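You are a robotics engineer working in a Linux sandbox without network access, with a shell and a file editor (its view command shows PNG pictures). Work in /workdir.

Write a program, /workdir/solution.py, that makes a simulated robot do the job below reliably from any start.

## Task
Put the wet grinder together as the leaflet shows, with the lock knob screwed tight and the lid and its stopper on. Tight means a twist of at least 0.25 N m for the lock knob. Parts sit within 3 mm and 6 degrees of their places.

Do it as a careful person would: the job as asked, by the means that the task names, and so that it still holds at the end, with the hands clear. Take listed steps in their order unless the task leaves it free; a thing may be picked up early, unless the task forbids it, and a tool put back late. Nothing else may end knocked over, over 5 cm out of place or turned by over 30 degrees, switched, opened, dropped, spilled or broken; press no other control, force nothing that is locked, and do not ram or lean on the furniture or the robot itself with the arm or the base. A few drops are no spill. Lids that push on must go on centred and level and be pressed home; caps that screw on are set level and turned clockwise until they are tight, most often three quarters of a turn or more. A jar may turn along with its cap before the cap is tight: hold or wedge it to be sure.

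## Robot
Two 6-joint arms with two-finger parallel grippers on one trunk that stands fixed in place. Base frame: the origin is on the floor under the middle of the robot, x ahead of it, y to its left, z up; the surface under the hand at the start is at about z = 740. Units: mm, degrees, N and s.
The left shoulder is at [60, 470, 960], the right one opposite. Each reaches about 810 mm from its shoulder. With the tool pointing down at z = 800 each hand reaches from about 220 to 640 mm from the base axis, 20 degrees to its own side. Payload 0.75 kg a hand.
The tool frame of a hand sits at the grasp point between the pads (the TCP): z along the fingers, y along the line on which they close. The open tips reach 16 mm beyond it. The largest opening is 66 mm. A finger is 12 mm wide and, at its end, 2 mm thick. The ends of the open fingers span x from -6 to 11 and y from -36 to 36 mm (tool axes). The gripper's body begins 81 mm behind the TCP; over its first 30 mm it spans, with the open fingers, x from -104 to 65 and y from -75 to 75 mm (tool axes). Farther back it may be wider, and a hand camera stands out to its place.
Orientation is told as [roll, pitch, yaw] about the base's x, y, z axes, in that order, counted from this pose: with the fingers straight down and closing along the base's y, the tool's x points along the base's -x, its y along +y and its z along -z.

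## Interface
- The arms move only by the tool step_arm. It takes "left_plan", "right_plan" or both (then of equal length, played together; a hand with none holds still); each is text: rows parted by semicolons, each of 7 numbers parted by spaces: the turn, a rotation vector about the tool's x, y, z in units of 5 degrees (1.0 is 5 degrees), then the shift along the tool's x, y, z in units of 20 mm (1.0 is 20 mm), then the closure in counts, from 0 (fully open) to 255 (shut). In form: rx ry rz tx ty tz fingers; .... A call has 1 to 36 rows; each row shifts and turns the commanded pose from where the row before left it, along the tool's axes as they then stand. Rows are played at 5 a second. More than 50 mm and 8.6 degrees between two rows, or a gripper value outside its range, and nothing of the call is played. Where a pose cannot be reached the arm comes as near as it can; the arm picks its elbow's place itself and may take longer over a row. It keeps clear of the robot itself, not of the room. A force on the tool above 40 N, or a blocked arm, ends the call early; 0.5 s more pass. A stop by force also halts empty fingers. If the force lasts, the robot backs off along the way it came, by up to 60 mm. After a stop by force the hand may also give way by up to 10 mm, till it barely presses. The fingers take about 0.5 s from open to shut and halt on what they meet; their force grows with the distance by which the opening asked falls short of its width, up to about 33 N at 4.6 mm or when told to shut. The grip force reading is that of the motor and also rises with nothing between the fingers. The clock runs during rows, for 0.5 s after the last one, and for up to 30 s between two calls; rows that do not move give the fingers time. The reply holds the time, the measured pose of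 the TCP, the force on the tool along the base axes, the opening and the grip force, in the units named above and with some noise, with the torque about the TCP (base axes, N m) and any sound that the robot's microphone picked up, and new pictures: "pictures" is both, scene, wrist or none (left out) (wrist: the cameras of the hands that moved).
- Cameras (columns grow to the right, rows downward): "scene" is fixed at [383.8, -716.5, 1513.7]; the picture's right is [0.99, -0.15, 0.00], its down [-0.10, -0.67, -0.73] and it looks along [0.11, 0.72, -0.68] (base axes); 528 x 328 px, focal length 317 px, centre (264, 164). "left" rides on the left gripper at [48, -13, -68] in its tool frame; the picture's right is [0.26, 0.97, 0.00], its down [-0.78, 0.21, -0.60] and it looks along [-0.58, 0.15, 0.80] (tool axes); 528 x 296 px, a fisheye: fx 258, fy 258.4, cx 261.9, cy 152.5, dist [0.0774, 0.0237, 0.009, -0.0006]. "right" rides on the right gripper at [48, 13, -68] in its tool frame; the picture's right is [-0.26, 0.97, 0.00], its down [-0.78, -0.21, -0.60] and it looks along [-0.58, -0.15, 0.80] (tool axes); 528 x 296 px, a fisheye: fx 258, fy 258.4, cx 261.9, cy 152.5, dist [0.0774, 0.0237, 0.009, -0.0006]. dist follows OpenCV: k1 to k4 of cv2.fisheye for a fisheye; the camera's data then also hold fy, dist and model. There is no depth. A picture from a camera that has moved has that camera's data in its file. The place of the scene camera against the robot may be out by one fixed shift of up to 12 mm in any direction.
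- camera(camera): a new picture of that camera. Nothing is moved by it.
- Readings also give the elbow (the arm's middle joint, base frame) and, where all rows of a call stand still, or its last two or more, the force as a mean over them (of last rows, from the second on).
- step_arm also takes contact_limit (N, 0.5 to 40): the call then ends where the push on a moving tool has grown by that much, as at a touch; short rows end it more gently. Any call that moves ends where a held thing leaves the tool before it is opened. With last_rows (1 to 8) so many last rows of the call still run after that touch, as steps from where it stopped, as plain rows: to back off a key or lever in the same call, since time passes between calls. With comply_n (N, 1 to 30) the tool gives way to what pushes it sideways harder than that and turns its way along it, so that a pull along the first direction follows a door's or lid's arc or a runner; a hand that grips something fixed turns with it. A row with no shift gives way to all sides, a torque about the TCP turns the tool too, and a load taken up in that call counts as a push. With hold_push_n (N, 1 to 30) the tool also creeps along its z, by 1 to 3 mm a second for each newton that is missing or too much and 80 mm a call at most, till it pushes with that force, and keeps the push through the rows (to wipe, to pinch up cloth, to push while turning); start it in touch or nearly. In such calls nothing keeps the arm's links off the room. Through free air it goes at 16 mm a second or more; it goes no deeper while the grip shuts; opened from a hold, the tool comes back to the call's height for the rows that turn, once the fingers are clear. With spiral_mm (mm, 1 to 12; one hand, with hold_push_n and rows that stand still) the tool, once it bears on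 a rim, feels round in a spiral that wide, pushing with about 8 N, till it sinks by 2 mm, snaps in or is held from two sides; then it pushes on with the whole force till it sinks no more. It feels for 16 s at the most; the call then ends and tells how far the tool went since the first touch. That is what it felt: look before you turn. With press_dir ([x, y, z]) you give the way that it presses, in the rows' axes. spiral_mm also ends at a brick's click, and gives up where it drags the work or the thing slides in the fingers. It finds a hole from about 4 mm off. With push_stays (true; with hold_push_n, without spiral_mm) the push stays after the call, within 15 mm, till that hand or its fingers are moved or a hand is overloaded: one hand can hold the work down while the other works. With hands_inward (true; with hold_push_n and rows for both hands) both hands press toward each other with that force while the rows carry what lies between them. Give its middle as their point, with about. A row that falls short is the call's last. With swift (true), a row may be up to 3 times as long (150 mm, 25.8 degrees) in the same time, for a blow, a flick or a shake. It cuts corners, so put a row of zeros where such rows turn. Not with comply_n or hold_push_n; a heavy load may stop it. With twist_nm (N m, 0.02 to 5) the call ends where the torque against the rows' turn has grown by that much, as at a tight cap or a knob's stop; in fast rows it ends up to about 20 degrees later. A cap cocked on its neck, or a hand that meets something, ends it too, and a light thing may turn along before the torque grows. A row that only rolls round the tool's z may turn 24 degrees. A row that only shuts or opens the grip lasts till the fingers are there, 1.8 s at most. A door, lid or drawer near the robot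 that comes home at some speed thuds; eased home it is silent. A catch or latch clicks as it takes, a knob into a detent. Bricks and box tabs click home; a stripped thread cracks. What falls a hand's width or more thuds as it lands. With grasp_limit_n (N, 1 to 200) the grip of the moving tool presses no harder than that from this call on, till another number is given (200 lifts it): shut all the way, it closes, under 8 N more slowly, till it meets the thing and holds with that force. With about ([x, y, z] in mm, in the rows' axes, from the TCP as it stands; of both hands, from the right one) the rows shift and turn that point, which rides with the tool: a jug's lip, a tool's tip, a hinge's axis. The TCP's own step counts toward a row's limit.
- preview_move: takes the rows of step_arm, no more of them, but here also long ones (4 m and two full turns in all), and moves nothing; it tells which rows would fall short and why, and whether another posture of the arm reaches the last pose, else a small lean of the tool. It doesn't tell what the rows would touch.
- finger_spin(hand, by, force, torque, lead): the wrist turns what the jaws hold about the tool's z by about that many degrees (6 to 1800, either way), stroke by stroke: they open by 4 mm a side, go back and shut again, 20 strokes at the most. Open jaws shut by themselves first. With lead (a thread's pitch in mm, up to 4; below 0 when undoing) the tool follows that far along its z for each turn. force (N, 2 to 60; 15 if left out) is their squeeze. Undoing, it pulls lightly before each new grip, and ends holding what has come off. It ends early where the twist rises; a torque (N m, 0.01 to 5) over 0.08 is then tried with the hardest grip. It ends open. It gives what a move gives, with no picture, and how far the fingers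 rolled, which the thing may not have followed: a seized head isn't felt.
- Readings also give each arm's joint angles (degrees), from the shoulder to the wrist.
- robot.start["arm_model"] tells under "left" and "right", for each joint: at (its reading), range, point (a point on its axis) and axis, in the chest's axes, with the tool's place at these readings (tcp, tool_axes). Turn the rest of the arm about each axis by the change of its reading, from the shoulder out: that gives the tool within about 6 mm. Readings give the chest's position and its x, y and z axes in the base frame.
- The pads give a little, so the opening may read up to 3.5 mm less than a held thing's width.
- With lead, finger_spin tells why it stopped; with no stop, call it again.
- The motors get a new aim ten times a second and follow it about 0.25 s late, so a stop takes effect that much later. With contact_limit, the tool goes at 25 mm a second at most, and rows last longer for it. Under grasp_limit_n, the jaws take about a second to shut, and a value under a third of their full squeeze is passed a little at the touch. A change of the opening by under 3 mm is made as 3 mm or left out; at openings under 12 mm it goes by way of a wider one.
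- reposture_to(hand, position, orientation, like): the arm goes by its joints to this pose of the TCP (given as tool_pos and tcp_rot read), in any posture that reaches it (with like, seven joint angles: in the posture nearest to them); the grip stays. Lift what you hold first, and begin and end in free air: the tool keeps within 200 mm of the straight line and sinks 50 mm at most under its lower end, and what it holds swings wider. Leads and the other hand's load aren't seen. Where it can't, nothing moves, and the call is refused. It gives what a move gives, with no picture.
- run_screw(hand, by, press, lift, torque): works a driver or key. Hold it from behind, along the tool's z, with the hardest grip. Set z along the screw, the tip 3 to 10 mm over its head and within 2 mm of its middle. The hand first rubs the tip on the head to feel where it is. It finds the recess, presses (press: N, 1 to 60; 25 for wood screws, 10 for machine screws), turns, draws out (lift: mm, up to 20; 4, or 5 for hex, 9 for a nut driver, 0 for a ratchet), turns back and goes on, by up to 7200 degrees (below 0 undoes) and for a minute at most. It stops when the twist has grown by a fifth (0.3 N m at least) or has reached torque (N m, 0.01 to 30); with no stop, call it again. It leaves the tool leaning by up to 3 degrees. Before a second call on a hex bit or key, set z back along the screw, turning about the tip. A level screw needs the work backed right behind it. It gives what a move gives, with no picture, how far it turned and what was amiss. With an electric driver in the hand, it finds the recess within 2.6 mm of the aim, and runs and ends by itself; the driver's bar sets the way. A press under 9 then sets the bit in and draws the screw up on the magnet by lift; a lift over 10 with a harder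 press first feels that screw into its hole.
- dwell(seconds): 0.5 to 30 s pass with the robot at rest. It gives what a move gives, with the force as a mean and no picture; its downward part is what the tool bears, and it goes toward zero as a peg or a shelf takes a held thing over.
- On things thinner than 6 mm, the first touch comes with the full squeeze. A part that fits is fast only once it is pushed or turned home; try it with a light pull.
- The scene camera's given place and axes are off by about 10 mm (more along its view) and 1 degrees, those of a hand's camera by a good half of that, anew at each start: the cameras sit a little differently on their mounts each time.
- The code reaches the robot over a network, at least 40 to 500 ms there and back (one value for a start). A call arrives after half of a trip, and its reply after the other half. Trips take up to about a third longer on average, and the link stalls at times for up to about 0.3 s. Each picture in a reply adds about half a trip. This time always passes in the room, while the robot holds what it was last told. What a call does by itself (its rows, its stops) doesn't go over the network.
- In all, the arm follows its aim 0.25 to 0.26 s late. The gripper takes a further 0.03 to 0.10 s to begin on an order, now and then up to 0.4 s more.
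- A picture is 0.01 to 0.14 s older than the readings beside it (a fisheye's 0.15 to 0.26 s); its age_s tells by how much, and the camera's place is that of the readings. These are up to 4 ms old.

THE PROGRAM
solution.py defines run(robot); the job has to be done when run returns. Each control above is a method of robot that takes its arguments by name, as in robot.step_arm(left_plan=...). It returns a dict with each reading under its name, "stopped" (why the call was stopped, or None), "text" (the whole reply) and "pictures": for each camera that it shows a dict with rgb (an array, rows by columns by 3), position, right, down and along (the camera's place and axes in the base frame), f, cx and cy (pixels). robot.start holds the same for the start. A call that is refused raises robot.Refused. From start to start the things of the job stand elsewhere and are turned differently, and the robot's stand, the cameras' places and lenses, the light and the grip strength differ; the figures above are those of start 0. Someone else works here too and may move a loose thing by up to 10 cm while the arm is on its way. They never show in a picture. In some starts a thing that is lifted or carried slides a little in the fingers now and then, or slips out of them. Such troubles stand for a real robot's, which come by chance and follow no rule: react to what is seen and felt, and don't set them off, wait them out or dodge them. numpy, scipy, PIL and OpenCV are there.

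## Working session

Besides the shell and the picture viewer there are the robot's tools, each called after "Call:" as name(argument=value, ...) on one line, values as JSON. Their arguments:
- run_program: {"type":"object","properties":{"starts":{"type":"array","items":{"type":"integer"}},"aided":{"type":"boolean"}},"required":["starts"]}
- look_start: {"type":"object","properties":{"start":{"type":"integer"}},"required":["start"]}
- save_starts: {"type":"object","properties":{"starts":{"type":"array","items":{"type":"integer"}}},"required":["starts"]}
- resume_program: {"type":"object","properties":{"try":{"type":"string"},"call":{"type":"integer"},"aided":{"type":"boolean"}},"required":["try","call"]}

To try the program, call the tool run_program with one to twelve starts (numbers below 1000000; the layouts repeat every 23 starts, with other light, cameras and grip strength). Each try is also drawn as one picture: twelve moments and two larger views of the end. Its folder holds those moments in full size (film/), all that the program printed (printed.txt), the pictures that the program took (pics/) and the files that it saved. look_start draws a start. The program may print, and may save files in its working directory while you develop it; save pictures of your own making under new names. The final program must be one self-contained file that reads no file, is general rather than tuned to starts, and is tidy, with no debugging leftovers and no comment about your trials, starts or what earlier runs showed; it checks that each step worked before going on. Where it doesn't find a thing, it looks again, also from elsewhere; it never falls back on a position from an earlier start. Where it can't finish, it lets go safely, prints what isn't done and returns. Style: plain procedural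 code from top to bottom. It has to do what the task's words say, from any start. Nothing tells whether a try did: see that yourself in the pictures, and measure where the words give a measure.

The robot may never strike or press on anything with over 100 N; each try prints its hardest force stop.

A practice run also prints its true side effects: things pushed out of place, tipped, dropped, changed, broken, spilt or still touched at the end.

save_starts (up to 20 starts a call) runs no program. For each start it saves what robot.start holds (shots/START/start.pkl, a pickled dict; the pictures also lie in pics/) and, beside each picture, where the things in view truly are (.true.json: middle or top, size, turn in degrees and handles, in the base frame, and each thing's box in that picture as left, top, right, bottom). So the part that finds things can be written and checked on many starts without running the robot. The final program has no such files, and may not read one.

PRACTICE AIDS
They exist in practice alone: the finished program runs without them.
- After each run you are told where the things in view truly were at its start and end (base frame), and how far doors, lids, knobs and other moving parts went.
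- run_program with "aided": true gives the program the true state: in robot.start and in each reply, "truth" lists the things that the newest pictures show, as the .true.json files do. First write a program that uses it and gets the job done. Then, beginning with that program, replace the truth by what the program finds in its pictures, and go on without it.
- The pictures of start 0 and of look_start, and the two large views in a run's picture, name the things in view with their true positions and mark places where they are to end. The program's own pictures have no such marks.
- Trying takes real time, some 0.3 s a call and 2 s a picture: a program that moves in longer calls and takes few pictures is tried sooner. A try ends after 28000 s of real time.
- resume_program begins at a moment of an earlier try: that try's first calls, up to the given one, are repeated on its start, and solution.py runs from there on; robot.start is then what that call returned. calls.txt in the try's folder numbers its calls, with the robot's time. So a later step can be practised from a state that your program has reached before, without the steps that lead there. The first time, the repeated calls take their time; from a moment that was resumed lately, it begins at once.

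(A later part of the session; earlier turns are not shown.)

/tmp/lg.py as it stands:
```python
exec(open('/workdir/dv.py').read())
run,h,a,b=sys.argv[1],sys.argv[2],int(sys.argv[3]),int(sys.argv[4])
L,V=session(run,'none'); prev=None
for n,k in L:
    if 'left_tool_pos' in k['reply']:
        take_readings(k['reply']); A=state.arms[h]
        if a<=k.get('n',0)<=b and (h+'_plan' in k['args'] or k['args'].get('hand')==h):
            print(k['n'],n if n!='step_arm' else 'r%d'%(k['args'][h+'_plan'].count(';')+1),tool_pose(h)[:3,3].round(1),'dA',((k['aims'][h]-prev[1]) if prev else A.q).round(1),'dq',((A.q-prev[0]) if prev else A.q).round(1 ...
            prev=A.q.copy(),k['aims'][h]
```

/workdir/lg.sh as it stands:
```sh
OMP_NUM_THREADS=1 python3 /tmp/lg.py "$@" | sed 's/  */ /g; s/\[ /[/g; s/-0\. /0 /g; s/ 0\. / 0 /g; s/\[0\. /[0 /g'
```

```bash
cd /workdir; ./lg.sh 026_start1 left 107 150 | cut -c1-150; for s in 3 4; do echo "--- $s"; grep "Trouble\|aside\|on: \|put_on\|error\|knob .* high\|stopped" runs/026_start$s/printed.txt | cut -c1-125 | head -70; done
```

```text
109 r2 [441. 132.9 1074.3] dA [41. 18.3 64.5 1.7 79.8 -5.5] dq [41. 18.3 64.5 1.7 79.8 -5.5] lag [0.1 -2.1 -1.9 0.1 -0.4 0 ] Fz -12 
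110 r1 [441.3 133.5 1074.3] dA [-0.1 0 0.7 -0.3 0 -0.2] dq [0 0 -0.1 -0.1 0.1 -0.1] lag [0 -2.1 -1.1 -0.1 -0.5 -0.1] Fz -10 
111 r1 [440.7 133.8 1073.8] dA [0 0 0.1 0 0. -0.6] dq [0 0.1 -0.1 -0.1 0.3 -0.5] lag [0 -2.2 -1. 0 -0.8 -0.3] Fz -12 
112 r1 [443.3 132.8 1079.1] dA [0 0 -2.2 -0.1 0 1. ] dq [0 0 -0.8 -0.2 -0.2 0 ] lag [0 -2.1 -2.5 0 -0.6 0.7] Fz -19 
113 r1 [441.9 134.1 1073.9] dA [0 0 1.9 0 0. 0.5] dq [0 0 0.8 0 0. 0.6] lag [0 -2.2 -1.3 0 -0.6 0.6] Fz -9 
114 r1 [441.9 134.2 1072.3] dA [0 0 0.1 0 0. 0.2] dq [0 0 0.4 0 -0.3 0.1] lag [0 -2.1 -1.6 0.1 -0.2 0.7] Fz -10 
115 r1 [442.9 134.2 1077.4] dA [0 0 -1.5 0 0.2 0.1] dq [0 0.1 -1. -0.2 0.6 0.3] lag [0 -2.2 -2.1 0.3 -0.6 0.5] Fz -20 
116 r1 [441.6 134. 1077.3] dA [0 0 1.1 0.2 0 -1.2] dq [0 0 0 0.3 0.2 -0.6] lag [0 -2.2 -1.1 0.2 -0.9 -0.1] Fz -13 
117 r1 [441.4 134.3 1076.7] dA [0 0 0.4 0 -0.3 0 ] dq [0 0 0.1 0 0 0 ] lag [0 -2.2 -0.9 0.2 -1.1 -0.1] Fz -9 
118 r1 [442.3 133.9 1073.1] dA [0 0 0.2 0 -0.2 0.7] dq [0 0 0.6 0 -0.8 0.2] lag [0 -2.2 -1.2 0.2 -0.5 0.4] Fz -9 
119 r1 [441.5 133.8 1072.1] dA [0 0 0.2 0 0. 0.2] dq [0.1 0 0.2 0 0. 0.2] lag [-0.1 -2.2 -1.2 0.2 -0.6 0.4] Fz -14 
120 r1 [441.3 133.9 1070.9] dA [0.1 0 0.2 0 -0.3 -1. ] dq [0 0 0.2 0.2 -0.1 -0.3] lag [0 -2.2 -1.2 0.1 -0.8 -0.3] Fz -9 
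121 r1 [441.7 134.2 1070.6] dA [0 0 0.2 0 -0.2 -0.4] dq [0 0 0. -0.2 -0.1 -0.1] lag [0 -2.2 -1. 0.2 -1. -0.7] Fz -11 
122 r1 [442.4 133.6 1068.7] dA [0 0 0.2 0 -0.2 1.2] dq [0 0.1 0.3 0 -0.4 0.3] lag [0 -2.3 -1. 0.2 -0.7 0.3] Fz -10 
123 r1 [441.1 134.5 1067.3] dA [0 0 0.2 0 0. -0.5] dq [0 -0.1 0.3 0 0.2 -0.1] lag [0 -2.2 -1.1 0.2 -0.9 -0.2] Fz -13 
124 r1 [441. 134.4 1067.1] dA [0 0 0.3 0 -0.4 -0.1] dq [0 0 0 0 0 0.] lag [0 -2.2 -0.9 0.2 -1.2 -0.3] Fz -13 
125 r1 [442.1 133.2 1063.4] dA [0 0 0.3 0 -0.4 -0.2] dq [0 0 0.7 0.1 -1. -0.2] lag [0 -2.3 -1.3 0.1 -0.5 -0.2] Fz -9 
126 r1 [443.1 133.6 1062.1] dA [0 0 0.7 0 -0.6 -0.2] dq [0 0.1 0.1 -0.2 -0.2 -0.1] lag [0 -2.3 -0.8 0.3 -0.9 -0.3] Fz -11 
127 r1 [441.7 133.1 1058.5] dA [0 0 0.5 0.1 -0.3 -0.1] dq [0 0 0.6 0.3 -0.3 -0.3] lag [0 -2.4 -0.9 0.1 -0.9 -0.2] Fz -10 
128 r1 [441.2 133.3 1054.9] dA [0 0 0.5 -0.1 -0.5 0 ] dq [0 -0.1 0.8 0 -0.6 0 ] lag [0 -2.3 -1.2 0 -0.7 -0.2] Fz -10 
129 r1 [442. 134. 1052.4] dA [0 0 0.7 -0.1 -0.8 0 ] dq [0 0.1 0.3 -0.3 -0.3 -0.1] lag [0 -2.4 -0.8 0.2 -1.2 -0.2] Fz -9 
130 r1 [442.6 133.7 1049.9] dA [0 0 0.5 0.1 -0.6 0 ] dq [0 -0.1 0.6 0 -0.7 0 ] lag [0 -2.3 -0.9 0.2 -1. -0.1] Fz -10 
131 r1 [442.3 133.7 1044.8] dA [0 0 0.5 0.1 -0.4 0 ] dq [0 0.1 0.8 0 -0.7 0 ] lag [0 -2.4 -1.2 0.3 -0.8 -0.1] Fz -9 
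132 r1 [442.3 133.6 1040.9] dA [0 0 0.8 0.1 -0.7 0 ] dq [0 0 0.8 0 -0.7 0 ] lag [0 -2.4 -1.2 0.4 -0.8 -0.1] Fz -9 
133 r1 [442.7 133.3 1038.2] dA [0 0 0.7 0.1 -0.7 0 ] dq [0 0 0.5 0 -0.6 0 ] lag [0 -2.4 -1. 0.5 -0.9 -0.1] Fz -10 
134 r1 [442.7 133.4 1035.2] dA [0 0 0.4 0 -0.4 0.6] dq [0 0 0.6 0 -0.6 0.5] lag [0 -2.4 -1.1 0.5 -0.7 0 ] Fz -9 
135 r1 [442.7 133.3 1033.9] dA [0 0 0.1 0 0. 0 ] dq [0 0 0.2 0 -0.2 0 ] lag [0 -2.4 -1.2 0.5 -0.5 0 ] Fz -11 
136 r1 [442. 133.6 1033.4] dA [0 0 0.2 0 0. 0 ] dq [-0.1 0 0.1 0.2 0.2 -0.1] lag [0.1 -2.4 -1.1 0.3 -0.6 0.1] Fz -12 
137 r1 [441.3 133.2 1032.2] dA [-0.1 0 0. 0 0. -0.6] dq [0 0 0.2 0.1 -0.1 -0.2] lag [0 -2.4 -1.3 0.2 -0.6 -0.3] Fz -10 
138 r1 [442.1 132.9 1033.8] dA [0 0 -1.4 -0.2 0 -0.2] dq [0 0 -0.2 0 -0.1 -0.5] lag [0 -2.4 -2.5 0 -0.5 0 ] Fz -18 
139 r1 [442.4 133.6 1032.9] dA [0 0 1.5 0 0. -0.4] dq [0 0.1 0 -0.2 0.1 0 ] lag [0 -2.5 -1.1 0.2 -0.6 -0.3] Fz -10 
140 r1 [442.1 133.8 1031.6] dA [0 0 0. 0 0. 1.2] dq [0 0 0.2 -0.1 -0.1 0.2] lag [0 -2.5 -1.3 0.3 -0.4 0.7] Fz -11 
141 r1 [442.4 134.2 1031.4] dA [0 0 0. 0 0. 0.4] dq [0 0 0.1 -0.1 0 1. ] lag [0 -2.5 -1.3 0.3 -0.4 0.1] Fz -11 
142 r1 [441.7 133.4 1031.3] dA [0 0 0. 0.2 0 -1.1] dq [0 0 0. 0.3 0 -0.7] lag [0 -2.5 -1.4 0.2 -0.4 -0.2] Fz -12 
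143 r1 [442. 133. 1028.4] dA [0 0 0.5 0 -0.8 -0.4] dq [0 0 0.6 0 -0.8 -0.3] lag [0 -2.4 -1.5 0.2 -0.3 -0.3] Fz -10 
144 r1 [442.3 133.3 1028. ] dA [0 0 0.5 0 -0.5 -0.2] dq [0 0 0.1 -0.2 -0.1 -0.1] lag [0 -2.4 -1.1 0.3 -0.7 -0.4] Fz -14 
145 r1 [442.4 133.4 1026.2] dA [0 0 0.2 0 -0.2 1. ] dq [0 0.1 0.2 0 -0.2 0.4] lag [0 -2.5 -1. 0.4 -0.7 0.2] Fz -10 
146 r1 [442.2 133.3 1025.3] dA [0 0 0.2 0 -0.2 0.1] dq [0 -0.1 0.3 0 -0.3 0 ] lag [0 -2.4 -1.1 0.4 -0.6 0.3] Fz -9 
147 r1 [442.1 133.7 1024.3] dA [0 0 0.1 0 0. -0.5] dq [0 -0.1 0.3 0 -0.2 0 ] lag [0 -2.4 -1.3 0.3 -0.4 -0.2] Fz -10 
148 r1 [442.9 133. 1023.5] dA [0 0 0.7 0 -1.1 0 ] dq [0 0.1 0.1 0 -0.3 0 ] lag [0 -2.5 -0.6 0.3 -1.1 -0.2] Fz -10 
--- 3
   error [-1.14 -0.38  0.26] views 28 apart
   [122] at 131 aside [0. 0.] miss [ 0.3  0.   1.4 -1.1 -0.2 -0.5] short 0.0 push -0.6
   [139] at 90 aside [0. 0.] miss [ 0.  -0.1  0.2 -2.1 -1.2 -0.5] short 0.0 push 0.4
   [167] on: short 5.7 push 6.4 [-1.86  1.51 -0.67 -0.43  0.64 -0.32]
   [172] fit drum in put_on by l: 0.51 d [-1.5 -0.9  0.5 -0.  -0.3 -0.1]
== drum on: call 172 t 304 cpu 41
   [218] stopped: stopped in row 6 (left hand): the held thing left the tool; the commanded pose is now the measured one
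Trouble: the holder slipped out of the left hand.
   error [ 0.88 -0.61 -0.58] views 79 apart
   [297] at 57 aside [0. 0.] miss [ 0.3 -0.1  0.1 -0.4 -0.6  0. ] short 0.0 push -0.4
   [306] at 45 aside [0. 0.] miss [-0.1  0.3 -0.3 -0.8 -1.1 -0.5] short 0.0 push -1.0
   [319] at 16 aside [0. 0.] miss [-0.1  0.2 -0.9 -0.  -0.2  0.4] short 0.0 push 0.4
   [327] on: short 3.6 push 7.4 [-0.59  0.37  0.39  0.24  0.13  0.02]
   [332] fit holder in put_on by l: 0.40 d [-0.3 -0.8  0.3 -0.4 -0.3  0.1]
== holder on: call 332 t 521 cpu 49
   error [ 0.53 -0.4   0.36] views 71 apart
   [396] at 50 aside [0. 0.] miss [ 1.7 -1.6  0.1 -1.1 -0.2 -0.9] short 0.0 push -0.1
   [400] on: short 12.8 push 6.0 [ -0.75   0.37 -33.84  -1.13   0.16  -0.45]
Trouble: the roller 1 stays 34 mm too high.
   error [ 0.35 -1.17  0.35] views 71 apart
   [427] at 50 aside [0. 0.] miss [ 0.3 -0.2  1.1 -1.6 -0.7 -0.7] short 0.0 push 1.3
   [435] on: short 6.7 push 7.7 [ -0.49   0.56 -27.67  -0.77   0.28  -0.1 ]
Trouble: the roller 1 stays 28 mm too high.
   error [ 0.3  -1.45  0.5 ] views 71 apart
   [469] at 50 aside [0. 0.] miss [-0.1  0.4  0.2 -0.7 -0.5 -0.3] short 0.0 push 1.0
   [475] on: short 9.7 push 7.9 [  0.33   0.79 -30.7   -0.84   0.04  -0.24]
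Trouble: the roller 1 stays 31 mm too high.
   error [ 0.1  -1.61  0.18] views 71 apart
   [505] at 50 aside [0. 0.] miss [-0.1  0.3 -1.1 -1.3 -0.6 -0.1] short 0.0 push -0.7
   [514] on: short 0.0 push -1.1 [  0.04   0.6  -20.31  -0.6    0.25   0.1 ]
   [519] fit roller 1 in put_on by l: 0.14 d [ 0.1  2.   3.4 -0.3  0.   0.2]
== roller 1 on: call 519 t 788 cpu 63
   error [ 0.35  0.36 -0.64] views 45 apart
   [579] at 50 aside [0. 0.] miss [ 0.1 -0.2 -1.1 -0.1 -0.7  0.5] short 0.0 push 1.1
   [581] on: short 17.6 push 6.4 [ -0.51  -0.8  -38.55  -0.18  -1.12   0.15]
Trouble: the roller 2 stays 39 mm too high.
   error [-0.27 -0.09 -1.22] views 54 apart
   [619] at 50 aside [0. 0.] miss [ 0.7 -0.1 -2.  -0.2 -0.7 -0.1] short 0.0 push 2.5
   [626] on: short 0.0 push -0.8 [ -0.79  -0.68 -21.8    0.26  -0.47  -0.17]
   [631] fit roller 2 in put_on by l: 0.18 d [-2.8  0.  -1.   0.3 -0.   0.7]
== roller 2 on: call 631 t 953 cpu 70
   error [ 0.54 -0.31 -0.33] views 78 apart
   [688] at 52 aside [0. 0.] miss [ 0.  -0.4  0.8 -0.7 -1.7 -0.2] short 0.0 push -0.7
   [705] on: short 3.4 push 9.4 [-0.63  0.73  0.57 -0.01 -0.13  0.  ]
   [710] fit wiper 1 in put_on by l: 0.51 d [-0.3 -0.8 -0.4  0.  -0.   0. ]
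== wiper 1 on: call 710 t 1072 cpu 75
   error [-0.57  0.66  0.72] views 47 apart
   [771] at 52 aside [0. 0.] miss [-0.2 -0.   1.2 -0.6 -1.4 -0.4] short 7.3 push 5.4
   [781] at 52 aside [0. 0.] miss [-0.2 -0.6  1.1 -0.8 -1.3  0.1] short 7.5 push 6.1
   [787] at 52 aside [1.5 0. ] miss [ 0.3  0.   0.3 -0.5 -1.  -0.4] short 7.2 push 5.7
   [801] at 52 aside [0.46 1.43] miss [-0.3 -0.8 -0.3 -0.4 -0.2 -0.1] short 7.6 push 5.5
   [807] at 52 aside [-1.21  0.88] miss [ 0.1  0.2  0.3 -0.  -0.7  0. ] short 7.5 push 7.8
   [819] at 52 aside [-1.21 -0.88] miss [ 1.3 -0.2  1.   0.4 -0.9 -0.4] short 7.3 push 4.3
   [834] at 52 aside [ 0.46 -1.43] miss [ 0.  -0.  -0.2  0.3 -0.5  0.2] short 0.0 push 5.6
   [839] on: short 39.5 push 10.2 [  1.2    4.23 -35.54  -0.33  -0.37   0.13]
Trouble: the wiper 2 stays 36 mm too high.
   error [1.42 3.43 0.22] views 26 apart
   [871] at 52 aside [0. 0.] miss [ 0.1 -0.3 -1.  -1.  -1.6 -0.2] short 0.0 push -1.5
   [877] on: short 34.0 push 6.9 [  0.38   0.86 -29.95  -1.02   0.09  -0.26]
Trouble: the wiper 2 stays 30 mm too high.
   error [ 0.44  2.15 -1.12] views 48 apart
   [912] at 52 aside [0. 0.] miss [ 0.3  0.3 -0.1 -0.9  0.   0. ] short 0.0 push 0.8
   [917] on: short 37.0 push 6.0 [  0.22   0.55 -33.04  -1.    -0.38  -0.2 ]
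Trouble: the wiper 2 stays 33 mm too high.
   error [ 0.75  1.4  -0.43] views 28 apart
   [953] at 52 aside [0. 0.] miss [-0.3  0.3 -0.8 -0.1 -1.3 -0.4] short 0.0 push 1.6
   [969] on: short 5.0 push 6.5 [-1.07  0.95 -1.03  0.12 -0.79 -0.01]
   [974] fit wiper 2 in put_on by l: 0.64 d [ 1.4  1.  -1.5  0.   0.2  0.2]
== wiper 2 on: call 974 t 1400 cpu 90
   error [ 0.2  -0.11  0.01] views 75 apart
--- 4
   error [-0.39 -1.42  0.74] views 60 apart
   [118] at 131 aside [0. 0.] miss [-0.5 -0.  -1.9 -2.  -2.3 -0.2] short 6.7 push 4.8
   [130] at 131 aside [0. 0.] miss [ 0.  -0.7  3.9 -2.4 -2.6  0.2] short 0.0 push -1.1
   [153] at 90 aside [0. 0.] miss [-1.3  1.  -1.8 -2.2 -2.8  0. ] short 8.0 push 4.5
   [163] at 90 aside [0. 0.] miss [ 0.3 -1.2  1.4 -2.6 -3.2 -0.2] short 7.1 push 4.8
   [178] at 90 aside [1.5 0. ] miss [-1.  -0.2 -1.1 -2.3 -2.6 -0.6] short 0.0 push -0.7
   [181] on: short 81.9 push 6.1 [ -0.05   1.98 -76.87  -2.46  -2.17  -0.29]
Trouble: the drum stays 77 mm too high.
   error [ 0.88  0.63 -1.59] views 49 apart
   [215] at 131 aside [0. 0.] miss [ 0.3 -0.1 -1.3 -1.8 -1.6  0.1] short 0.0 push -1.9
   [231] at 90 aside [0. 0.] miss [-0.2 -0.2 -0.3 -1.7 -1.3 -0.2] short 0.0 push 1.9
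   [257] on: short 4.7 push 8.9 [-2.14  1.62  0.33  0.11 -0.12  0.11]
   [262] fit drum in put_on by l: 0.58 d [-0.4  0.9 -1.9 -0.1 -0.4 -0.2]
== drum on: call 262 t 352 cpu 38
Trouble: the holder is not where it was.
   error [ 0.51 -0.45  0.53] views 62 apart
   [371] at 57 aside [0. 0.] miss [-0.7  0.2 -2.5 -0.2 -1.   0.4] short 12.3 push 4.3
   [384] at 57 aside [0. 0.] miss [ 0.6 -0.6  1.3 -0.5 -1.3  0.5] short 0.0 push 0.3
   [391] at 45 aside [0. 0.] miss [-0.3  0.2 -0.7 -0.4 -1.4 -0. ] short 0.0 push 3.1
   [404] at 16 aside [0. 0.] miss [-0.3  0.2 -0.1 -0.1 -0.5  0.3] short 0.0 push 0.2
   [409] on: short 4.7 push 9.7 [-0.76  0.53 -0.69 -0.06 -0.19  0.17]
   [414] fit holder in put_on by l: 0.43 d [ 0.3  0.3  0.7 -0.2 -0.  -0.5]
== holder on: call 414 t 541 cpu 46
   error [-0.09 -0.53  0.98] views 71 apart
   [482] at 50 aside [0. 0.] miss [-0.1 -0.1 -1.1 -1.  -0.3 -0.4] short 0.0 push 2.7
   [491] on: short 0.0 push 0.7 [  0.52   0.19 -22.55  -0.46  -0.14  -0.02]
   [496] fit roller 1 in put_on by l: 0.09 d [ 0.4  1.1  0.1 -0.3  0.   0.4]
== roller 1 on: call 496 t 649 cpu 51
   error [-0.09 -0.83 -0.06] views 36 apart
   [555] at 50 aside [0. 0.] miss [ 0.2  0.2 -0.2 -0.8 -0.2 -0.2] short 0.0 push 0.4
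   [563] on: short 0.0 push 0.3 [  0.01   0.48 -20.98  -0.49   0.03  -0.07]
   [568] fit roller 2 in put_on by l: 0.06 d [ 0.2 -1.1 -1.2  0.4 -0.   0.9]
== roller 2 on: call 568 t 755 cpu 56
   error [ 0.19 -0.07 -0.37] views 77 apart
   [630] at 52 aside [0. 0.] miss [ 0.1  0.3  0.6 -0.4 -1.7 -0.1] short 0.0 push 0.7
   [645] on: short 4.1 push 7.2 [-1.05  1.11 -0.09 -0.45  0.43 -0.02]
   [650] fit wiper 1 in put_on by l: 0.55 d [-0.7  0.5 -2.9 -0.  -0.  -0.2]
== wiper 1 on: call 650 t 863 cpu 61
   error [-0.3   0.52 -0.54] views 45 apart
   [715] at 52 aside [0. 0.] miss [ 1.   1.  -1.3 -0.1 -1.7 -0.3] short 0.0 push -2.0
   [735] on: short 3.9 push 6.6 [-0.8   0.63  0.08  0.49  0.06  0.2 ]
   [740] fit wiper 2 in put_on by l: 0.56 d [ 0.4  0.5 -2.  -0.1  0.1 -0.1]
== wiper 2 on: call 740 t 982 cpu 66
   error [ 1.67 -1.24 -1.03] views 74 apart
   [806] at 40 aside [0. 0.] miss [-0.1  0.   0.3 -0.5 -1.7  0.1] short 7.4 push 4.8
   [817] at 40 aside [0. 0.] miss [-0.2 -0.  -0.6  0.3 -0.8  0. ] short 0.0 push 0.9
   [829] on: short 0.0 push 0.3 [-0.41  0.14 -4.26  0.36 -0.73 -0.21]
   [834] fit plate in put_on by l: 0.57 d [ 0.9  0.1 -0.4 -0.4 -0.2  0.1]
== plate on: call 834 t 1101 cpu 71
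   error [ 0.53 -0.64  2.99] views 81 apart
   [907] at 24 aside [0. 0.] miss [ 0.3 -0.1 -0.5 -1.  -0.7 -0.1] short 0.0 push 1.6
   [912] on: short 0.0 push 0.2 [-0.92  0.17 -3.59 -0.63 -0.27 -0.2 ]
   [917] fit ring in put_on by l: 0.72 d [ 0.4  0.   1.6 -0.   0.   0. ]
== ring on: call 917 t 1215 cpu 74
Trouble: the knob is not where it was.
Trouble: the knob is not where it was.
Trouble: the knob is not where it was.
Trouble: the knob is not where it was.
Trouble: the knob is not where it was.
Trouble: the knob is not where it was.
Trouble: the knob is not where it was.
Trouble: the knob is not where it was.
Not put on: knob, lid, stopper.
```

```bash
cd /workdir; ls; wc -l src/*.py; cat src/20_motion.py
```

```text
build.sh
cal.py
dv.py
errfit.py
geo.py
kba.py
lg.sh
lib0.py
mk.py
pics
runs
sfm.py
shots
solution.py
src
start0
t_cal.py
tmp
tools.py
   183 src/10_kinematics.py
   264 src/20_motion.py
   198 src/25_shapes.py
    64 src/30_camera.py
   138 src/35_calibration.py
   171 src/40_fitting.py
   151 src/45_finding.py
   247 src/50_planning.py
   137 src/55_travel.py
   103 src/60_survey.py
   163 src/65_handling.py
   121 src/70_fitting_parts.py
   123 src/80_job.py
    37 src/dev.py
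  2100 total
# ---------------------------------------------------------------- motion

OPEN, SHUT = 0, 255
FULL_OPENING = 66.0
SAG = np.array([(0, 0.19, 0.11, 0, 0.07, 0), (0, 0.15, 0.156, 0.6, 0.35, 0)])
FRICTION = np.array([(0.28, 0, 0.1, 0.12, 0.12, 0.25), (0, 0.085, 0.055, 0, 0, 0)])
COMPLIANCE = np.array([0.05, 0.014, 0.017, 0.05, 0.035, 0.3])
LIFTING_LIMIT = 100.0
JERK = np.array([0.11, 0.06, 0.06, 0.11, 0.09, 0.1])
JOINT_SETS = [np.flatnonzero([n >> j & 1 for j in range(6)]) for n in range(1, 64)]


def read_pose(reply, hand):
    turn = Rotation.from_euler("xyz", reply[hand + "_tcp_rot"], degrees=True).as_matrix()
    return frame(reply[hand + "_tool_pos"], turn @ np.diag([-1.0, 1.0, -1.0]))


def picture_pose(picture):
    u, _, v = np.linalg.svd(np.array([picture["right"], picture["down"], picture["along"]], float).T)
    return frame(picture["position"], u @ v)


def take_readings(reply):
    for hand, arm in state.arms.items():
        arm.q = inverse(hand, read_pose(reply, hand), reply[hand + "_joint angles"][5] < 0)
        arm.opening = reply[hand + "_opening"]
        arm.force = np.array(reply[hand + "_ft_force"], float)
        arm.torque = np.array(reply[hand + "_wrist_torque"], float)
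    return reply


def begin(robot):
    state.robot, state.shapes = robot, make_shapes()
    state.arms, state.poses, state.held, state.lost, state.grips, state.mounted = {}, {}, {}, {}, {}, {}
    for hand in HANDS:
        mount = inv(read_pose(robot.start, hand)) @ picture_pose(robot.start["pictures"][hand])
        state.arms[hand] = SimpleNamespace(errors=np.zeros(18), stand=np.eye(4), jaws=np.eye(4), mount=mount,
                                           grip=OPEN, tint=np.zeros(2), load=0.0, bias=np.zeros((2, 6)))
    take_readings(robot.start)
    for hand in HANDS:
        anchor(hand)


def anchor(hand):
    """Makes the arm's aim known again by sending it to where it is."""
    arm = state.arms[hand]
    arm.aim, arm.anchored = arm.q + band(hand, arm.q).mean(0), True
    pose = forward(hand, arm.aim)
    turn = Rotation.from_matrix(pose[:3, :3] @ np.diag([-1.0, 1.0, -1.0])).as_euler("xyz", degrees=True)
    try:
        take_readings(state.robot.reposture_to(hand=hand, position=pose[:3, 3].tolist(), orientation=turn.tolist()))
    except state.robot.Refused:
        arm.aim, arm.anchored = arm.q.copy(), False


def row_text(steps, grips):
    return "; ".join(" ".join("%.5f" % v for v in np.r_[s[3:] / 5, s[:3] / 20]) + " %d" % g
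                     for s, g in zip(steps, grips))


def play(paths, **options):
    """Sends the arms' aims along equally long lists of joint angles, one row each."""
    count = len(next(iter(paths.values())))
    for first in range(0, count, 36):
        plans = {}
        for hand, path in paths.items():
            arm = state.arms[hand]
            poses = [forward(hand, q) for q in [arm.aim] + list(path[first:first + 36])]
            steps = [untwist(inv(a) @ b) for a, b in zip(poses, poses[1:])]
            plans[hand + "_plan"] = row_text(steps, [arm.grip] * len(steps))
            arm.aim = np.array(path[first:first + 36][-1])
        reply = take_readings(state.robot.step_arm(**plans, **options))
        if reply["stopped"]:
            for hand in paths:
                state.arms[hand].aim, state.arms[hand].anchored = state.arms[hand].q.copy(), False
            break
    check_holds()
    return reply


def check_holds():
    """Fingers that have shut altogether have lost what they held."""
    for hand, (name, grasp) in state.held.items():
        if state.arms[hand].opening < 1.5:
            state.lost[name] = (tool_pose(hand) @ state.held.pop(hand)[1])[:3, 3]
            set_load(hand, 0.0)
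            raise Trouble("the %s slipped out of the %s hand" % (name, hand))


def timed(hand, corners, pace=1.0):
    """Rows along a chain of joint angles, eased in and out, within the limits for one row."""
    dense = [corners[0]]
    for a, b in zip(corners, corners[1:]):
        dense += list(np.linspace(a, b, int(np.abs(b - a).max() / 4) + 2)[1:])
    dense = np.array(dense)
    poses = [forward(hand, q) for q in dense]
    steps = np.array([untwist(inv(a) @ b) for a, b in zip(poses, poses[1:])])
    cost = np.max([norm(steps[:, :3]) / 40, norm(steps[:, 3:]) / 7.5, np.abs(np.diff(dense, axis=0)).max(1) / 8], 0)
    along = np.r_[0, np.cumsum(cost / pace + 1e-6)]
    count = int(np.ceil(along[-1] + 1.2 * min(1.0, along[-1] / 2)))
    speed = np.minimum(1.0, 0.4 * np.minimum(np.arange(count) + 1, count - np.arange(count)) + 0.1)
    marks = np.cumsum(speed) / speed.sum() * along[-1]
    return list(np.array([np.interp(marks, along, column) for column in dense.T]).T)


def band(hand, q):
    """A joint sticks while its aim leads it by something between these two bounds, set by weight and friction."""
    arm = state.arms[hand]
    lever, droop = jacobian(hand, q, (0, 0, -150))[2], arm.load * COMPLIANCE * jacobian(hand, q, (0, 0, 15))[2]
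    friction = FRICTION[0] + FRICTION[1] * np.abs(lever) + 0.33 * np.abs(droop)
    return SAG[0] + SAG[1] * lever + droop + np.outer((-1, 1), friction) + arm.bias


def set_load(hand, weight):
    state.arms[hand].load, state.arms[hand].bias = weight, np.zeros((2, 6))


def follow(hand, path, **options):
    """Takes the arm along joint angles, aiming ahead of them by what weight and friction hold back."""
    arm = state.arms[hand]
    lead, aims = arm.aim - arm.q, []
    for before, q in zip([arm.q] + list(path), path):
        bounds = band(hand, q)
        lead = np.clip(np.clip(lead, *bounds) + 5 * (q - before), *bounds)
        aims.append(q + lead)
    return play({hand: timed_again(hand, aims)}, **options)


def relax(hand):
    """Eases the aims to where the arm bears its load and presses on nothing."""
    arm = state.arms[hand]
    play({hand: timed_again(hand, np.linspace(arm.aim, arm.q + band(hand, arm.q).mean(0), 4)[1:])})


def timed_again(hand, aims):
    """Splits any row that has become too long."""
    rows, last = [], state.arms[hand].aim
    for q in aims:
        step = untwist(inv(forward(hand, last)) @ forward(hand, q))
        count = int(max(norm(step[:3]) / 47, norm(step[3:]) / 8.3)) + 1
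        rows += list(np.linspace(last, q, count + 1)[1:])
        last = q
    return rows


def straight(hand, start, goal):
    """Joint angles along the tool's straight way between two poses."""
    step = untwist(inv(start) @ goal)
    count = int(max(norm(step[:3]) / 12, norm(step[3:]) / 5)) + 2
    return [joints_for(hand, blend(start, goal, share)) for share in np.linspace(0, 1, count)]


def glide(hand, goal, pace=0.5, **options):
    return follow(hand, timed(hand, straight(hand, tool_pose(hand), goal), pace), **options)


def jacobian(hand, q, point):
    """Shift of a point that rides with the tool, and the tool's turn, per degree of each joint."""
    pose = true_tool(hand, q)
    moved = [true_tool(hand, q + step) for step in np.eye(6) * 0.01]
    return 100 * np.array([np.r_[apply(m, point) - apply(pose, point), untwist(m @ inv(pose))[3:]] for m in moved]).T


def offset(hand, goal, point):
    """The shift of a point that rides with the tool, and the turn, that are left to a goal."""
    pose = tool_pose(hand)
    return np.r_[apply(goal, point) - apply(pose, point), untwist(goal @ inv(pose))[3:]]


def can_lift(hand, q):
    """Whether the shoulder is strong enough to raise the load at this reach."""
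    return -state.arms[hand].load * jacobian(hand, q, (0, 0, 0))[2, 1] < LIFTING_LIMIT


def joint_step(slopes, miss, lifting):
    """The joint changes that best make up a miss, given that every joint that is moved jerks and may fall short."""
    sizes, best = norm(slopes.T), (np.inf, np.zeros(6))
    for joints in JOINT_SETS:
        change, part, doubt = np.zeros(6), slopes[:, joints], 0.1 * sizes
        change[joints] = np.linalg.solve(part.T @ part + np.diag(doubt[joints] ** 2), part.T @ miss)
        cost = np.sum((slopes @ change - miss) ** 2) + np.sum((doubt * change) ** 2) + np.sum((JERK * sizes)[joints] ** 2)
        if cost < best[0] and (lifting or change[1] >= 0):
            best = cost, change
    return best[1]


def step_toward(hand, goal, point, tolerance):
    """One short step toward a goal; a joint that did not follow last time is pushed a little harder."""
    arm, scale = state.arms[hand], np.r_[tolerance, 0.8, 0.8, 0.8]
    before, levers, (low, high) = arm.q, jacobian(hand, arm.q, point), band(hand, arm.q)
    most = 0.3 + 4 * COMPLIANCE * norm(levers[:3].T)
    lead = np.clip(arm.aim - arm.q, low - most, high + most)
    change = joint_step(levers / scale[:, None], offset(hand, goal, point) / scale, can_lift(hand, arm.q))
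    lead = np.where(change > 0, np.maximum(lead + 0.7 * change, high + change - 0.05), lead)
    lead = np.where(change < 0, np.minimum(lead + 0.7 * change, low + change + 0.05), lead)
    if change[0] == 0:
        lead[0] = 0
    if play({hand: timed_again(hand, [arm.q + lead])})["stopped"]:
        relax(hand)
        raise Trouble("the %s arm met something" % hand)
    followed = np.array([change < 0, change > 0]) * ((arm.q - before) * np.sign(change) > np.maximum(0.15, 0.7 * np.abs(change)))
    arm.bias = np.clip(arm.bias + 0.35 * followed * (arm.aim - arm.q - band(hand, arm.q)), -0.5, 0.5)


def settle(hand, goal, point=(0, 0, 0), tolerance=(0.6, 0.6, 1.5), tries=8):
    """Brings a point of the tool to its place."""
    for _ in range(tries):
        miss = offset(hand, goal, point) / np.r_[tolerance, 2.2, 2.2, 1.5]
        if max(norm(miss[:2]), np.abs(miss).max()) < 1:
            break
        step_toward(hand, goal, point, tolerance)


def push_of(hand):
    """How hard the tool presses down, told by how far shoulder and elbow lag behind their aims."""
    arm = state.arms[hand]
    beyond = arm.aim - arm.q - band(hand, arm.q)[1]
    return np.max(beyond[1:3] / (COMPLIANCE * np.maximum(-jacobian(hand, arm.q, (0, 0, 0))[2], 2))[1:3])


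def descend(hand, goal, point=(0, 0, 0), step=4.0, push=4.0, tolerance=0.6):
    """Lowers the tool straight to a goal in short steps; returns how far above it something holds it up, else 0."""
    height, stalls = -offset(hand, goal, point)[2], 0
    while height > 0.4 * step:
        step_toward(hand, raised(goal, max(height - step, 0)), point, (tolerance, tolerance, 0.5 + 0.2 * step))
        before, height = height, -offset(hand, goal, point)[2]
        stalls = stalls + 1 if before - height < 0.3 * min(step, before) else 0
        if stalls and push_of(hand) > push or stalls > 5:
            return height
    return 0.0


def hold_still(hand, rows=1, **options):
    return play({hand: [state.arms[hand].aim] * rows}, **options)


def set_grip(hand, closure, **options):
    state.arms[hand].grip = int(closure)
    return hold_still(hand, 3, **options)


def open_to(hand, opening):
    """Opens the fingers with the arm at ease; that may shift the arm's aim."""
    relax(hand)
    set_grip(hand, closure_for(opening))
    anchor(hand)


def press(hand, force):
    """Pushes straight down with about this force, by aiming each joint ahead by its share of it."""
    arm = state.arms[hand]
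    for share in (0.4, 0.7, 1, 1, 1):
        levers = -jacobian(hand, arm.q, (0, 0, 0))[2]
        low, high = band(hand, arm.q)
        lead = (low + high) / 2 + (high - low) / 2 * np.clip(levers, -1, 1) + share * force * COMPLIANCE * levers
        if play({hand: timed_again(hand, np.linspace(arm.aim, arm.q + lead, 3)[1:])})["stopped"]:
            return anchor(hand)
    relax(hand)


def closure_for(opening):
    return int(np.clip(round(255 * (1 - opening / FULL_OPENING)), OPEN, SHUT))
```

```bash
cd /workdir; cat src/70_fitting_parts.py src/80_job.py
```

```text
# ---------------------------------------------------------------- putting parts in place

SEATS = {  # the parts in their order, with their poses on the base
    "drum": shift(z=138), "holder": shift(z=167), "roller 1": shift(-59, 0, 188), "roller 2": rz(180) @ shift(-59, 0, 188),
    "wiper 1": rz(90) @ shift(18.1, 0, 155), "wiper 2": rz(270) @ shift(18.1, 0, 155), "plate": shift(z=229),
    "ring": shift(z=245), "knob": shift(z=257), "lid": shift(z=226), "stopper": shift(z=303.5),
}
STAGES = {  # what a part is lined up with, its point that goes in; over its seat: where it is clear, may catch, is to go
    "drum": ("post", (0, 0, 0), 131, (131, 90), -5), "holder": ("post", (0, 0, 45), 102, (57, 45, 16), -4),
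    "roller": ("holder", (38, 0, 0), 50, (50,), 21), "wiper": ("holder", (4, 0, 22), 52, (52,), -4),
    "plate": ("post", (0, 0, 0), 40, (40,), 3), "ring": ("post", (0, 0, 0), 24, (24,), 3),
    "knob": ("post", (0, 0, 0), 12, (15,), 3), "lid": ("drum", (0, 0, 0), 55, (8,), -5),
    "stopper": ("lid", (0, 0, 0), 11, (11,), -4),
}
APPROACH = 25.0


def sharpness(view, point, radius):
    """How well a picture tells a thing's place: fully across the line of sight, along it by the thing's size."""
    way = point - view.pose[:3, 3]
    return np.eye(3) - np.outer(unit(way), unit(way)) * (1 - 0.5 * min(1, radius / norm(way)) ** 2)


def misplacement(name, target, views):
    """How far the held part truly is from where the arm's angles put it, measured against its target."""
    part, shifts = tool_pose(LEFT) @ state.held[LEFT][1], (2.5, 2.5, 2.5, 0, 0, 0)
    weights, total = 0.01 * np.eye(3), np.zeros(3)
    for view in views:
        seen, share = fit(name, part, [view], shifts)
        goal, goal_share = fit(target, state.poses[target], [view], shifts)
        if share > 0.2 and (goal_share > 0.4 or view.hand == RIGHT):
            weight = sharpness(view, part[:3, 3], shape_of(name).radius) * (1 if goal_share > 0.25 else 0.2)
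            weights += weight
            total += weight @ ((seen - part) - (goal - state.poses[target]) * (goal_share > 0.25))[:3, 3]
    return np.linalg.solve(weights, total)


def watch(name, goal, azimuth):
    """Brings the right camera to where it sees the held part and its target from the side."""
    target, point, clear, _, low = STAGES[kind_of(name)]
    skin = apply(state.poses[target], shape_of(target).skin)
    part = apply(raised(goal, clear + 8), shape_of(name).skin)
    middle = apply(raised(goal, clear), (point[0], 0, 0))
    points = np.concatenate([cloud[np.argsort(norm(cloud - middle))[:40:2]] for cloud in (skin, part)])
    things = obstacles(RIGHT) + arm_things(LEFT, joints_for(LEFT, raised(goal, low) @ inv(state.held[LEFT][1])), FULL_OPENING)
    sight = line_of_sight(bearing(RIGHT, middle) + azimuth, 0 if name == "drum" else 28)
    travel(RIGHT, viewpoint(RIGHT, points, sight, 130 + 0.8 * shape_of(name).radius, things))


def line_up(name, goal):
    """Holds the part over its place and measures with both cameras how far off it truly is."""
    target, point, clear, _, _ = STAGES[kind_of(name)]
    travel(LEFT, raised(goal, clear + APPROACH) @ inv(state.held[LEFT][1]))
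    descend(LEFT, raised(goal, clear + 10) @ inv(state.held[LEFT][1]), apply(state.held[LEFT][1], point))
    views = []
    for azimuth in (40, -40):
        watch(name, goal, azimuth)
        views += pictures(RIGHT)
    views += pictures(LEFT)
    measure_grasp(LEFT, views)
    error = misplacement(name, target, views)
    print("   error", error, "views %.0f apart" % angle(*[v.pose[:3, 3] - tool_pose(LEFT)[:3, 3] for v in views[:2]]))
    return frame(-error) @ goal


def lower_into_place(name, goal):
    """Lowers the held part; where it catches it is raised a little and tried again, feeling round for the way in."""
    _, point, clear, catches, low = STAGES[kind_of(name)]
    grasp = state.held[LEFT][1]

    def tool_at(height, aside=(0, 0)):
        return shift(*aside, height) @ goal @ inv(grasp), apply(grasp, point)

    for catch in catches:
        descend(LEFT, *tool_at(catch + 5), push=6, tolerance=0.8)
        for aside in np.r_[np.zeros((2, 2)), circle(1.5, 5), circle(2.8, 7)]:
            settle(LEFT, *tool_at(catch + 3, aside), (0.4, 0.4, 1.5))
            miss = offset(LEFT, *tool_at(catch + 3, aside))
            short = descend(LEFT, *tool_at(max(catch - 6, low), aside), step=2, tolerance=0.4)
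            print("   [%d] at %d aside %s miss %s short %.1f push %.1f" % (state.robot.n, catch, aside, miss.round(1), short, push_of(LEFT)))
            if not short or short + max(catch - 6, low) < max(catch - 3.5, 2):
                goal = shift(*aside) @ goal
                break
        else:
            raise Trouble("the %s does not go into its place" % name)
    short = descend(LEFT, *tool_at(low), push=6, tolerance=0.8)
    print("   [%d] on: short %.1f push %.1f" % (state.robot.n, short, push_of(LEFT)), offset(LEFT, *tool_at(0)))
    return short + low


def fetch(name):
    """One step toward having a part in the left hand; what that cannot reach, the right hand brings over."""
    _, _, clear, _, low = STAGES[kind_of(name)]
    low = max(low, 0)
    goals, rise = raised(np.array(twins_of(name, state.poses["base"] @ SEATS[name])), low), clear + APPROACH - low
    handed = kind_of(name) in ("roller", "wiper")
    if RIGHT in state.held:
        if not handed:
            return put_down(RIGHT, state.transfer.goal, state.transfer.release)
        plan = state.transfer.take
    else:
        if name not in state.poses:
            find(name, look_around(state.lost[name], 200 + shape_of(name).radius))
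        plan = plan_carry(LEFT, name, state.poses[name], goals, rise)
    if plan is None:
        state.transfer = (plan_handover(name, handy_grips(RIGHT, name, [state.poses[name]], HOVER, 50), goals, rise)
                          if handed else plan_relay(name, goals, rise))
        if state.transfer is None:
            raise Trouble("no way to fetch the %s" % name)
        park(LEFT)
        return pick_up(RIGHT, name, state.transfer.give if handed else state.transfer)
    state.seat, state.release = inv(state.poses["base"]) @ raised(plan.goal, -low), plan.release
    if RIGHT in state.held:
        hand_over(name, state.transfer)
        park(RIGHT)
    else:
        park(RIGHT)
        pick_up(LEFT, name, plan)
    checkpoint(name + " held")


# ---------------------------------------------------------------- the lock knob

STROKE = 150.0
TWIST = 0.5


def roll_wrist(to, pace, **options):
    """Rolls the left wrist to an angle; lower angles are clockwise from above."""
    arm = state.arms[LEFT]
    aims = np.linspace(arm.aim, np.r_[arm.aim[:5], to], int(abs(to - arm.aim[5]) / pace) + 2)[1:]
    stopped = play({LEFT: aims}, **options)["stopped"]
    if stopped:
        anchor(LEFT)
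    return stopped


def regrip_knob():
    """Lets the knob go, rolls the wrist back and takes it again."""
    grasp = state.held.pop(LEFT)[1]
    state.poses["knob"] = tool_pose(LEFT) @ grasp
    open_to(LEFT, 56)
    if roll_wrist(STROKE, 22):
        raise Trouble("the left wrist could not roll back")
    knob, share = fit("knob", state.poses["knob"], pictures(LEFT), (3, 3, 2, 0.7, 0.7, 10))
    if share < 0.12:
        state.lost["knob"] = state.poses.pop("knob")[:3, 3]
        raise Trouble("the knob has left the stud")
    grip = grips_of("knob")[0]
    turn = heading(tool_pose(LEFT)[:3, 1]) - 90
    settle(LEFT, pointing(knob[:3, 3] + (0, 0, 24), turn, 0), tolerance=(1.2, 1.2, 1.5), tries=4)
    close_on(LEFT, "knob", grip)
    state.held[LEFT] = "knob", inv(tool_pose(LEFT)) @ knob
    del state.poses["knob"]


def screw_down(seat):
    """Turns the knob, which is held on the stud, clockwise stroke by stroke till it is tight."""
    park(RIGHT)
    stops = 0
    for stroke in range(14):
        height, start = ((tool_pose(LEFT) @ state.held[LEFT][1]) - seat)[2, 3], state.arms[LEFT].q[5]
        if height > 5:
            step_toward(LEFT, raised(tool_pose(LEFT), -2), (0, 0, 0), (1.5, 1.5, 0.7))
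        stopped = roll_wrist(-STROKE, 4 if stops else 10, twist_nm=TWIST)
        print("   [%d] knob %.1f high, turned %.0f, push %.1f torque %.2f" % (state.robot.n, height, start - state.arms[LEFT].q[5], push_of(LEFT), state.arms[LEFT].torque[2]))
        stops = stops + 1 if stopped else 0
        if stops > 1 and start - state.arms[LEFT].q[5] < 25:
            return
        regrip_knob()
    raise Trouble("the knob does not get tight")


# ---------------------------------------------------------------- the job

def put_on(name):
    """Puts the part that the left hand holds in its place."""
    goal = line_up(name, state.poses["base"] @ state.seat)
    checkpoint(name + " lined up")
    height = lower_into_place(name, goal)
    if height > max(STAGES[kind_of(name)][4], 0) + (8 if name == "knob" else 4.5):
        raise Trouble("the %s stays %.0f mm too high" % (name, height))
    if name == "knob":
        screw_down(goal)
    if name in ("lid", "stopper"):
        press(LEFT, 23)
    let_go(LEFT, state.release, HOVER)
    state.mounted[name] = state.seat
    note("base", state.poses["base"])
    fit(name, goal, pictures(LEFT, RIGHT)[:1], (2, 2, 6, 2, 2, 30 if name == "knob" else 3))
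    checkpoint(name + " on")


def mount(name):
    for _ in range(7):
        if LEFT in state.held:
            return put_on(name)
        fetch(name)
    raise Trouble("the %s does not get into the left hand" % name)


def recover():
    """Brings both hands to rest, draws the empty ones back and raises what is held."""
    for hand in sorted(HANDS, key=lambda hand: hand in state.held):
        anchor(hand)
        hold_still(hand, 4)
        if hand in state.held:
            glide(hand, raised(tool_pose(hand), 40), 0.3)
        else:
            open_to(hand, state.arms[hand].opening + 8)
            glide(hand, tool_pose(hand) @ shift(z=-40), 0.4)


def persist(step, *arguments):
    """Does a step, going on from wherever a trouble has left it."""
    for attempt in range(8):
        try:
            if attempt:
                recover()
            return step(*arguments)
        except (Trouble, state.robot.Refused) as trouble:
            print("Trouble: %s." % trouble)
            checkpoint("trouble %d" % state.robot.n)
    raise Trouble("too many troubles")


def work():
    try:
        if "base" not in state.poses:
            persist(take_stock)
            checkpoint("stock")
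        if not state.mounted and not state.held:
            persist(bring_base_near)
            checkpoint("base")
        for name in SEATS:
            if name not in state.mounted:
                persist(mount, name)
        for hand in HANDS:
            persist(park, hand)
        print("DONE")
    except Trouble:
        print("Not put on: %s." % ", ".join(name for name in SEATS if name not in state.mounted))
```

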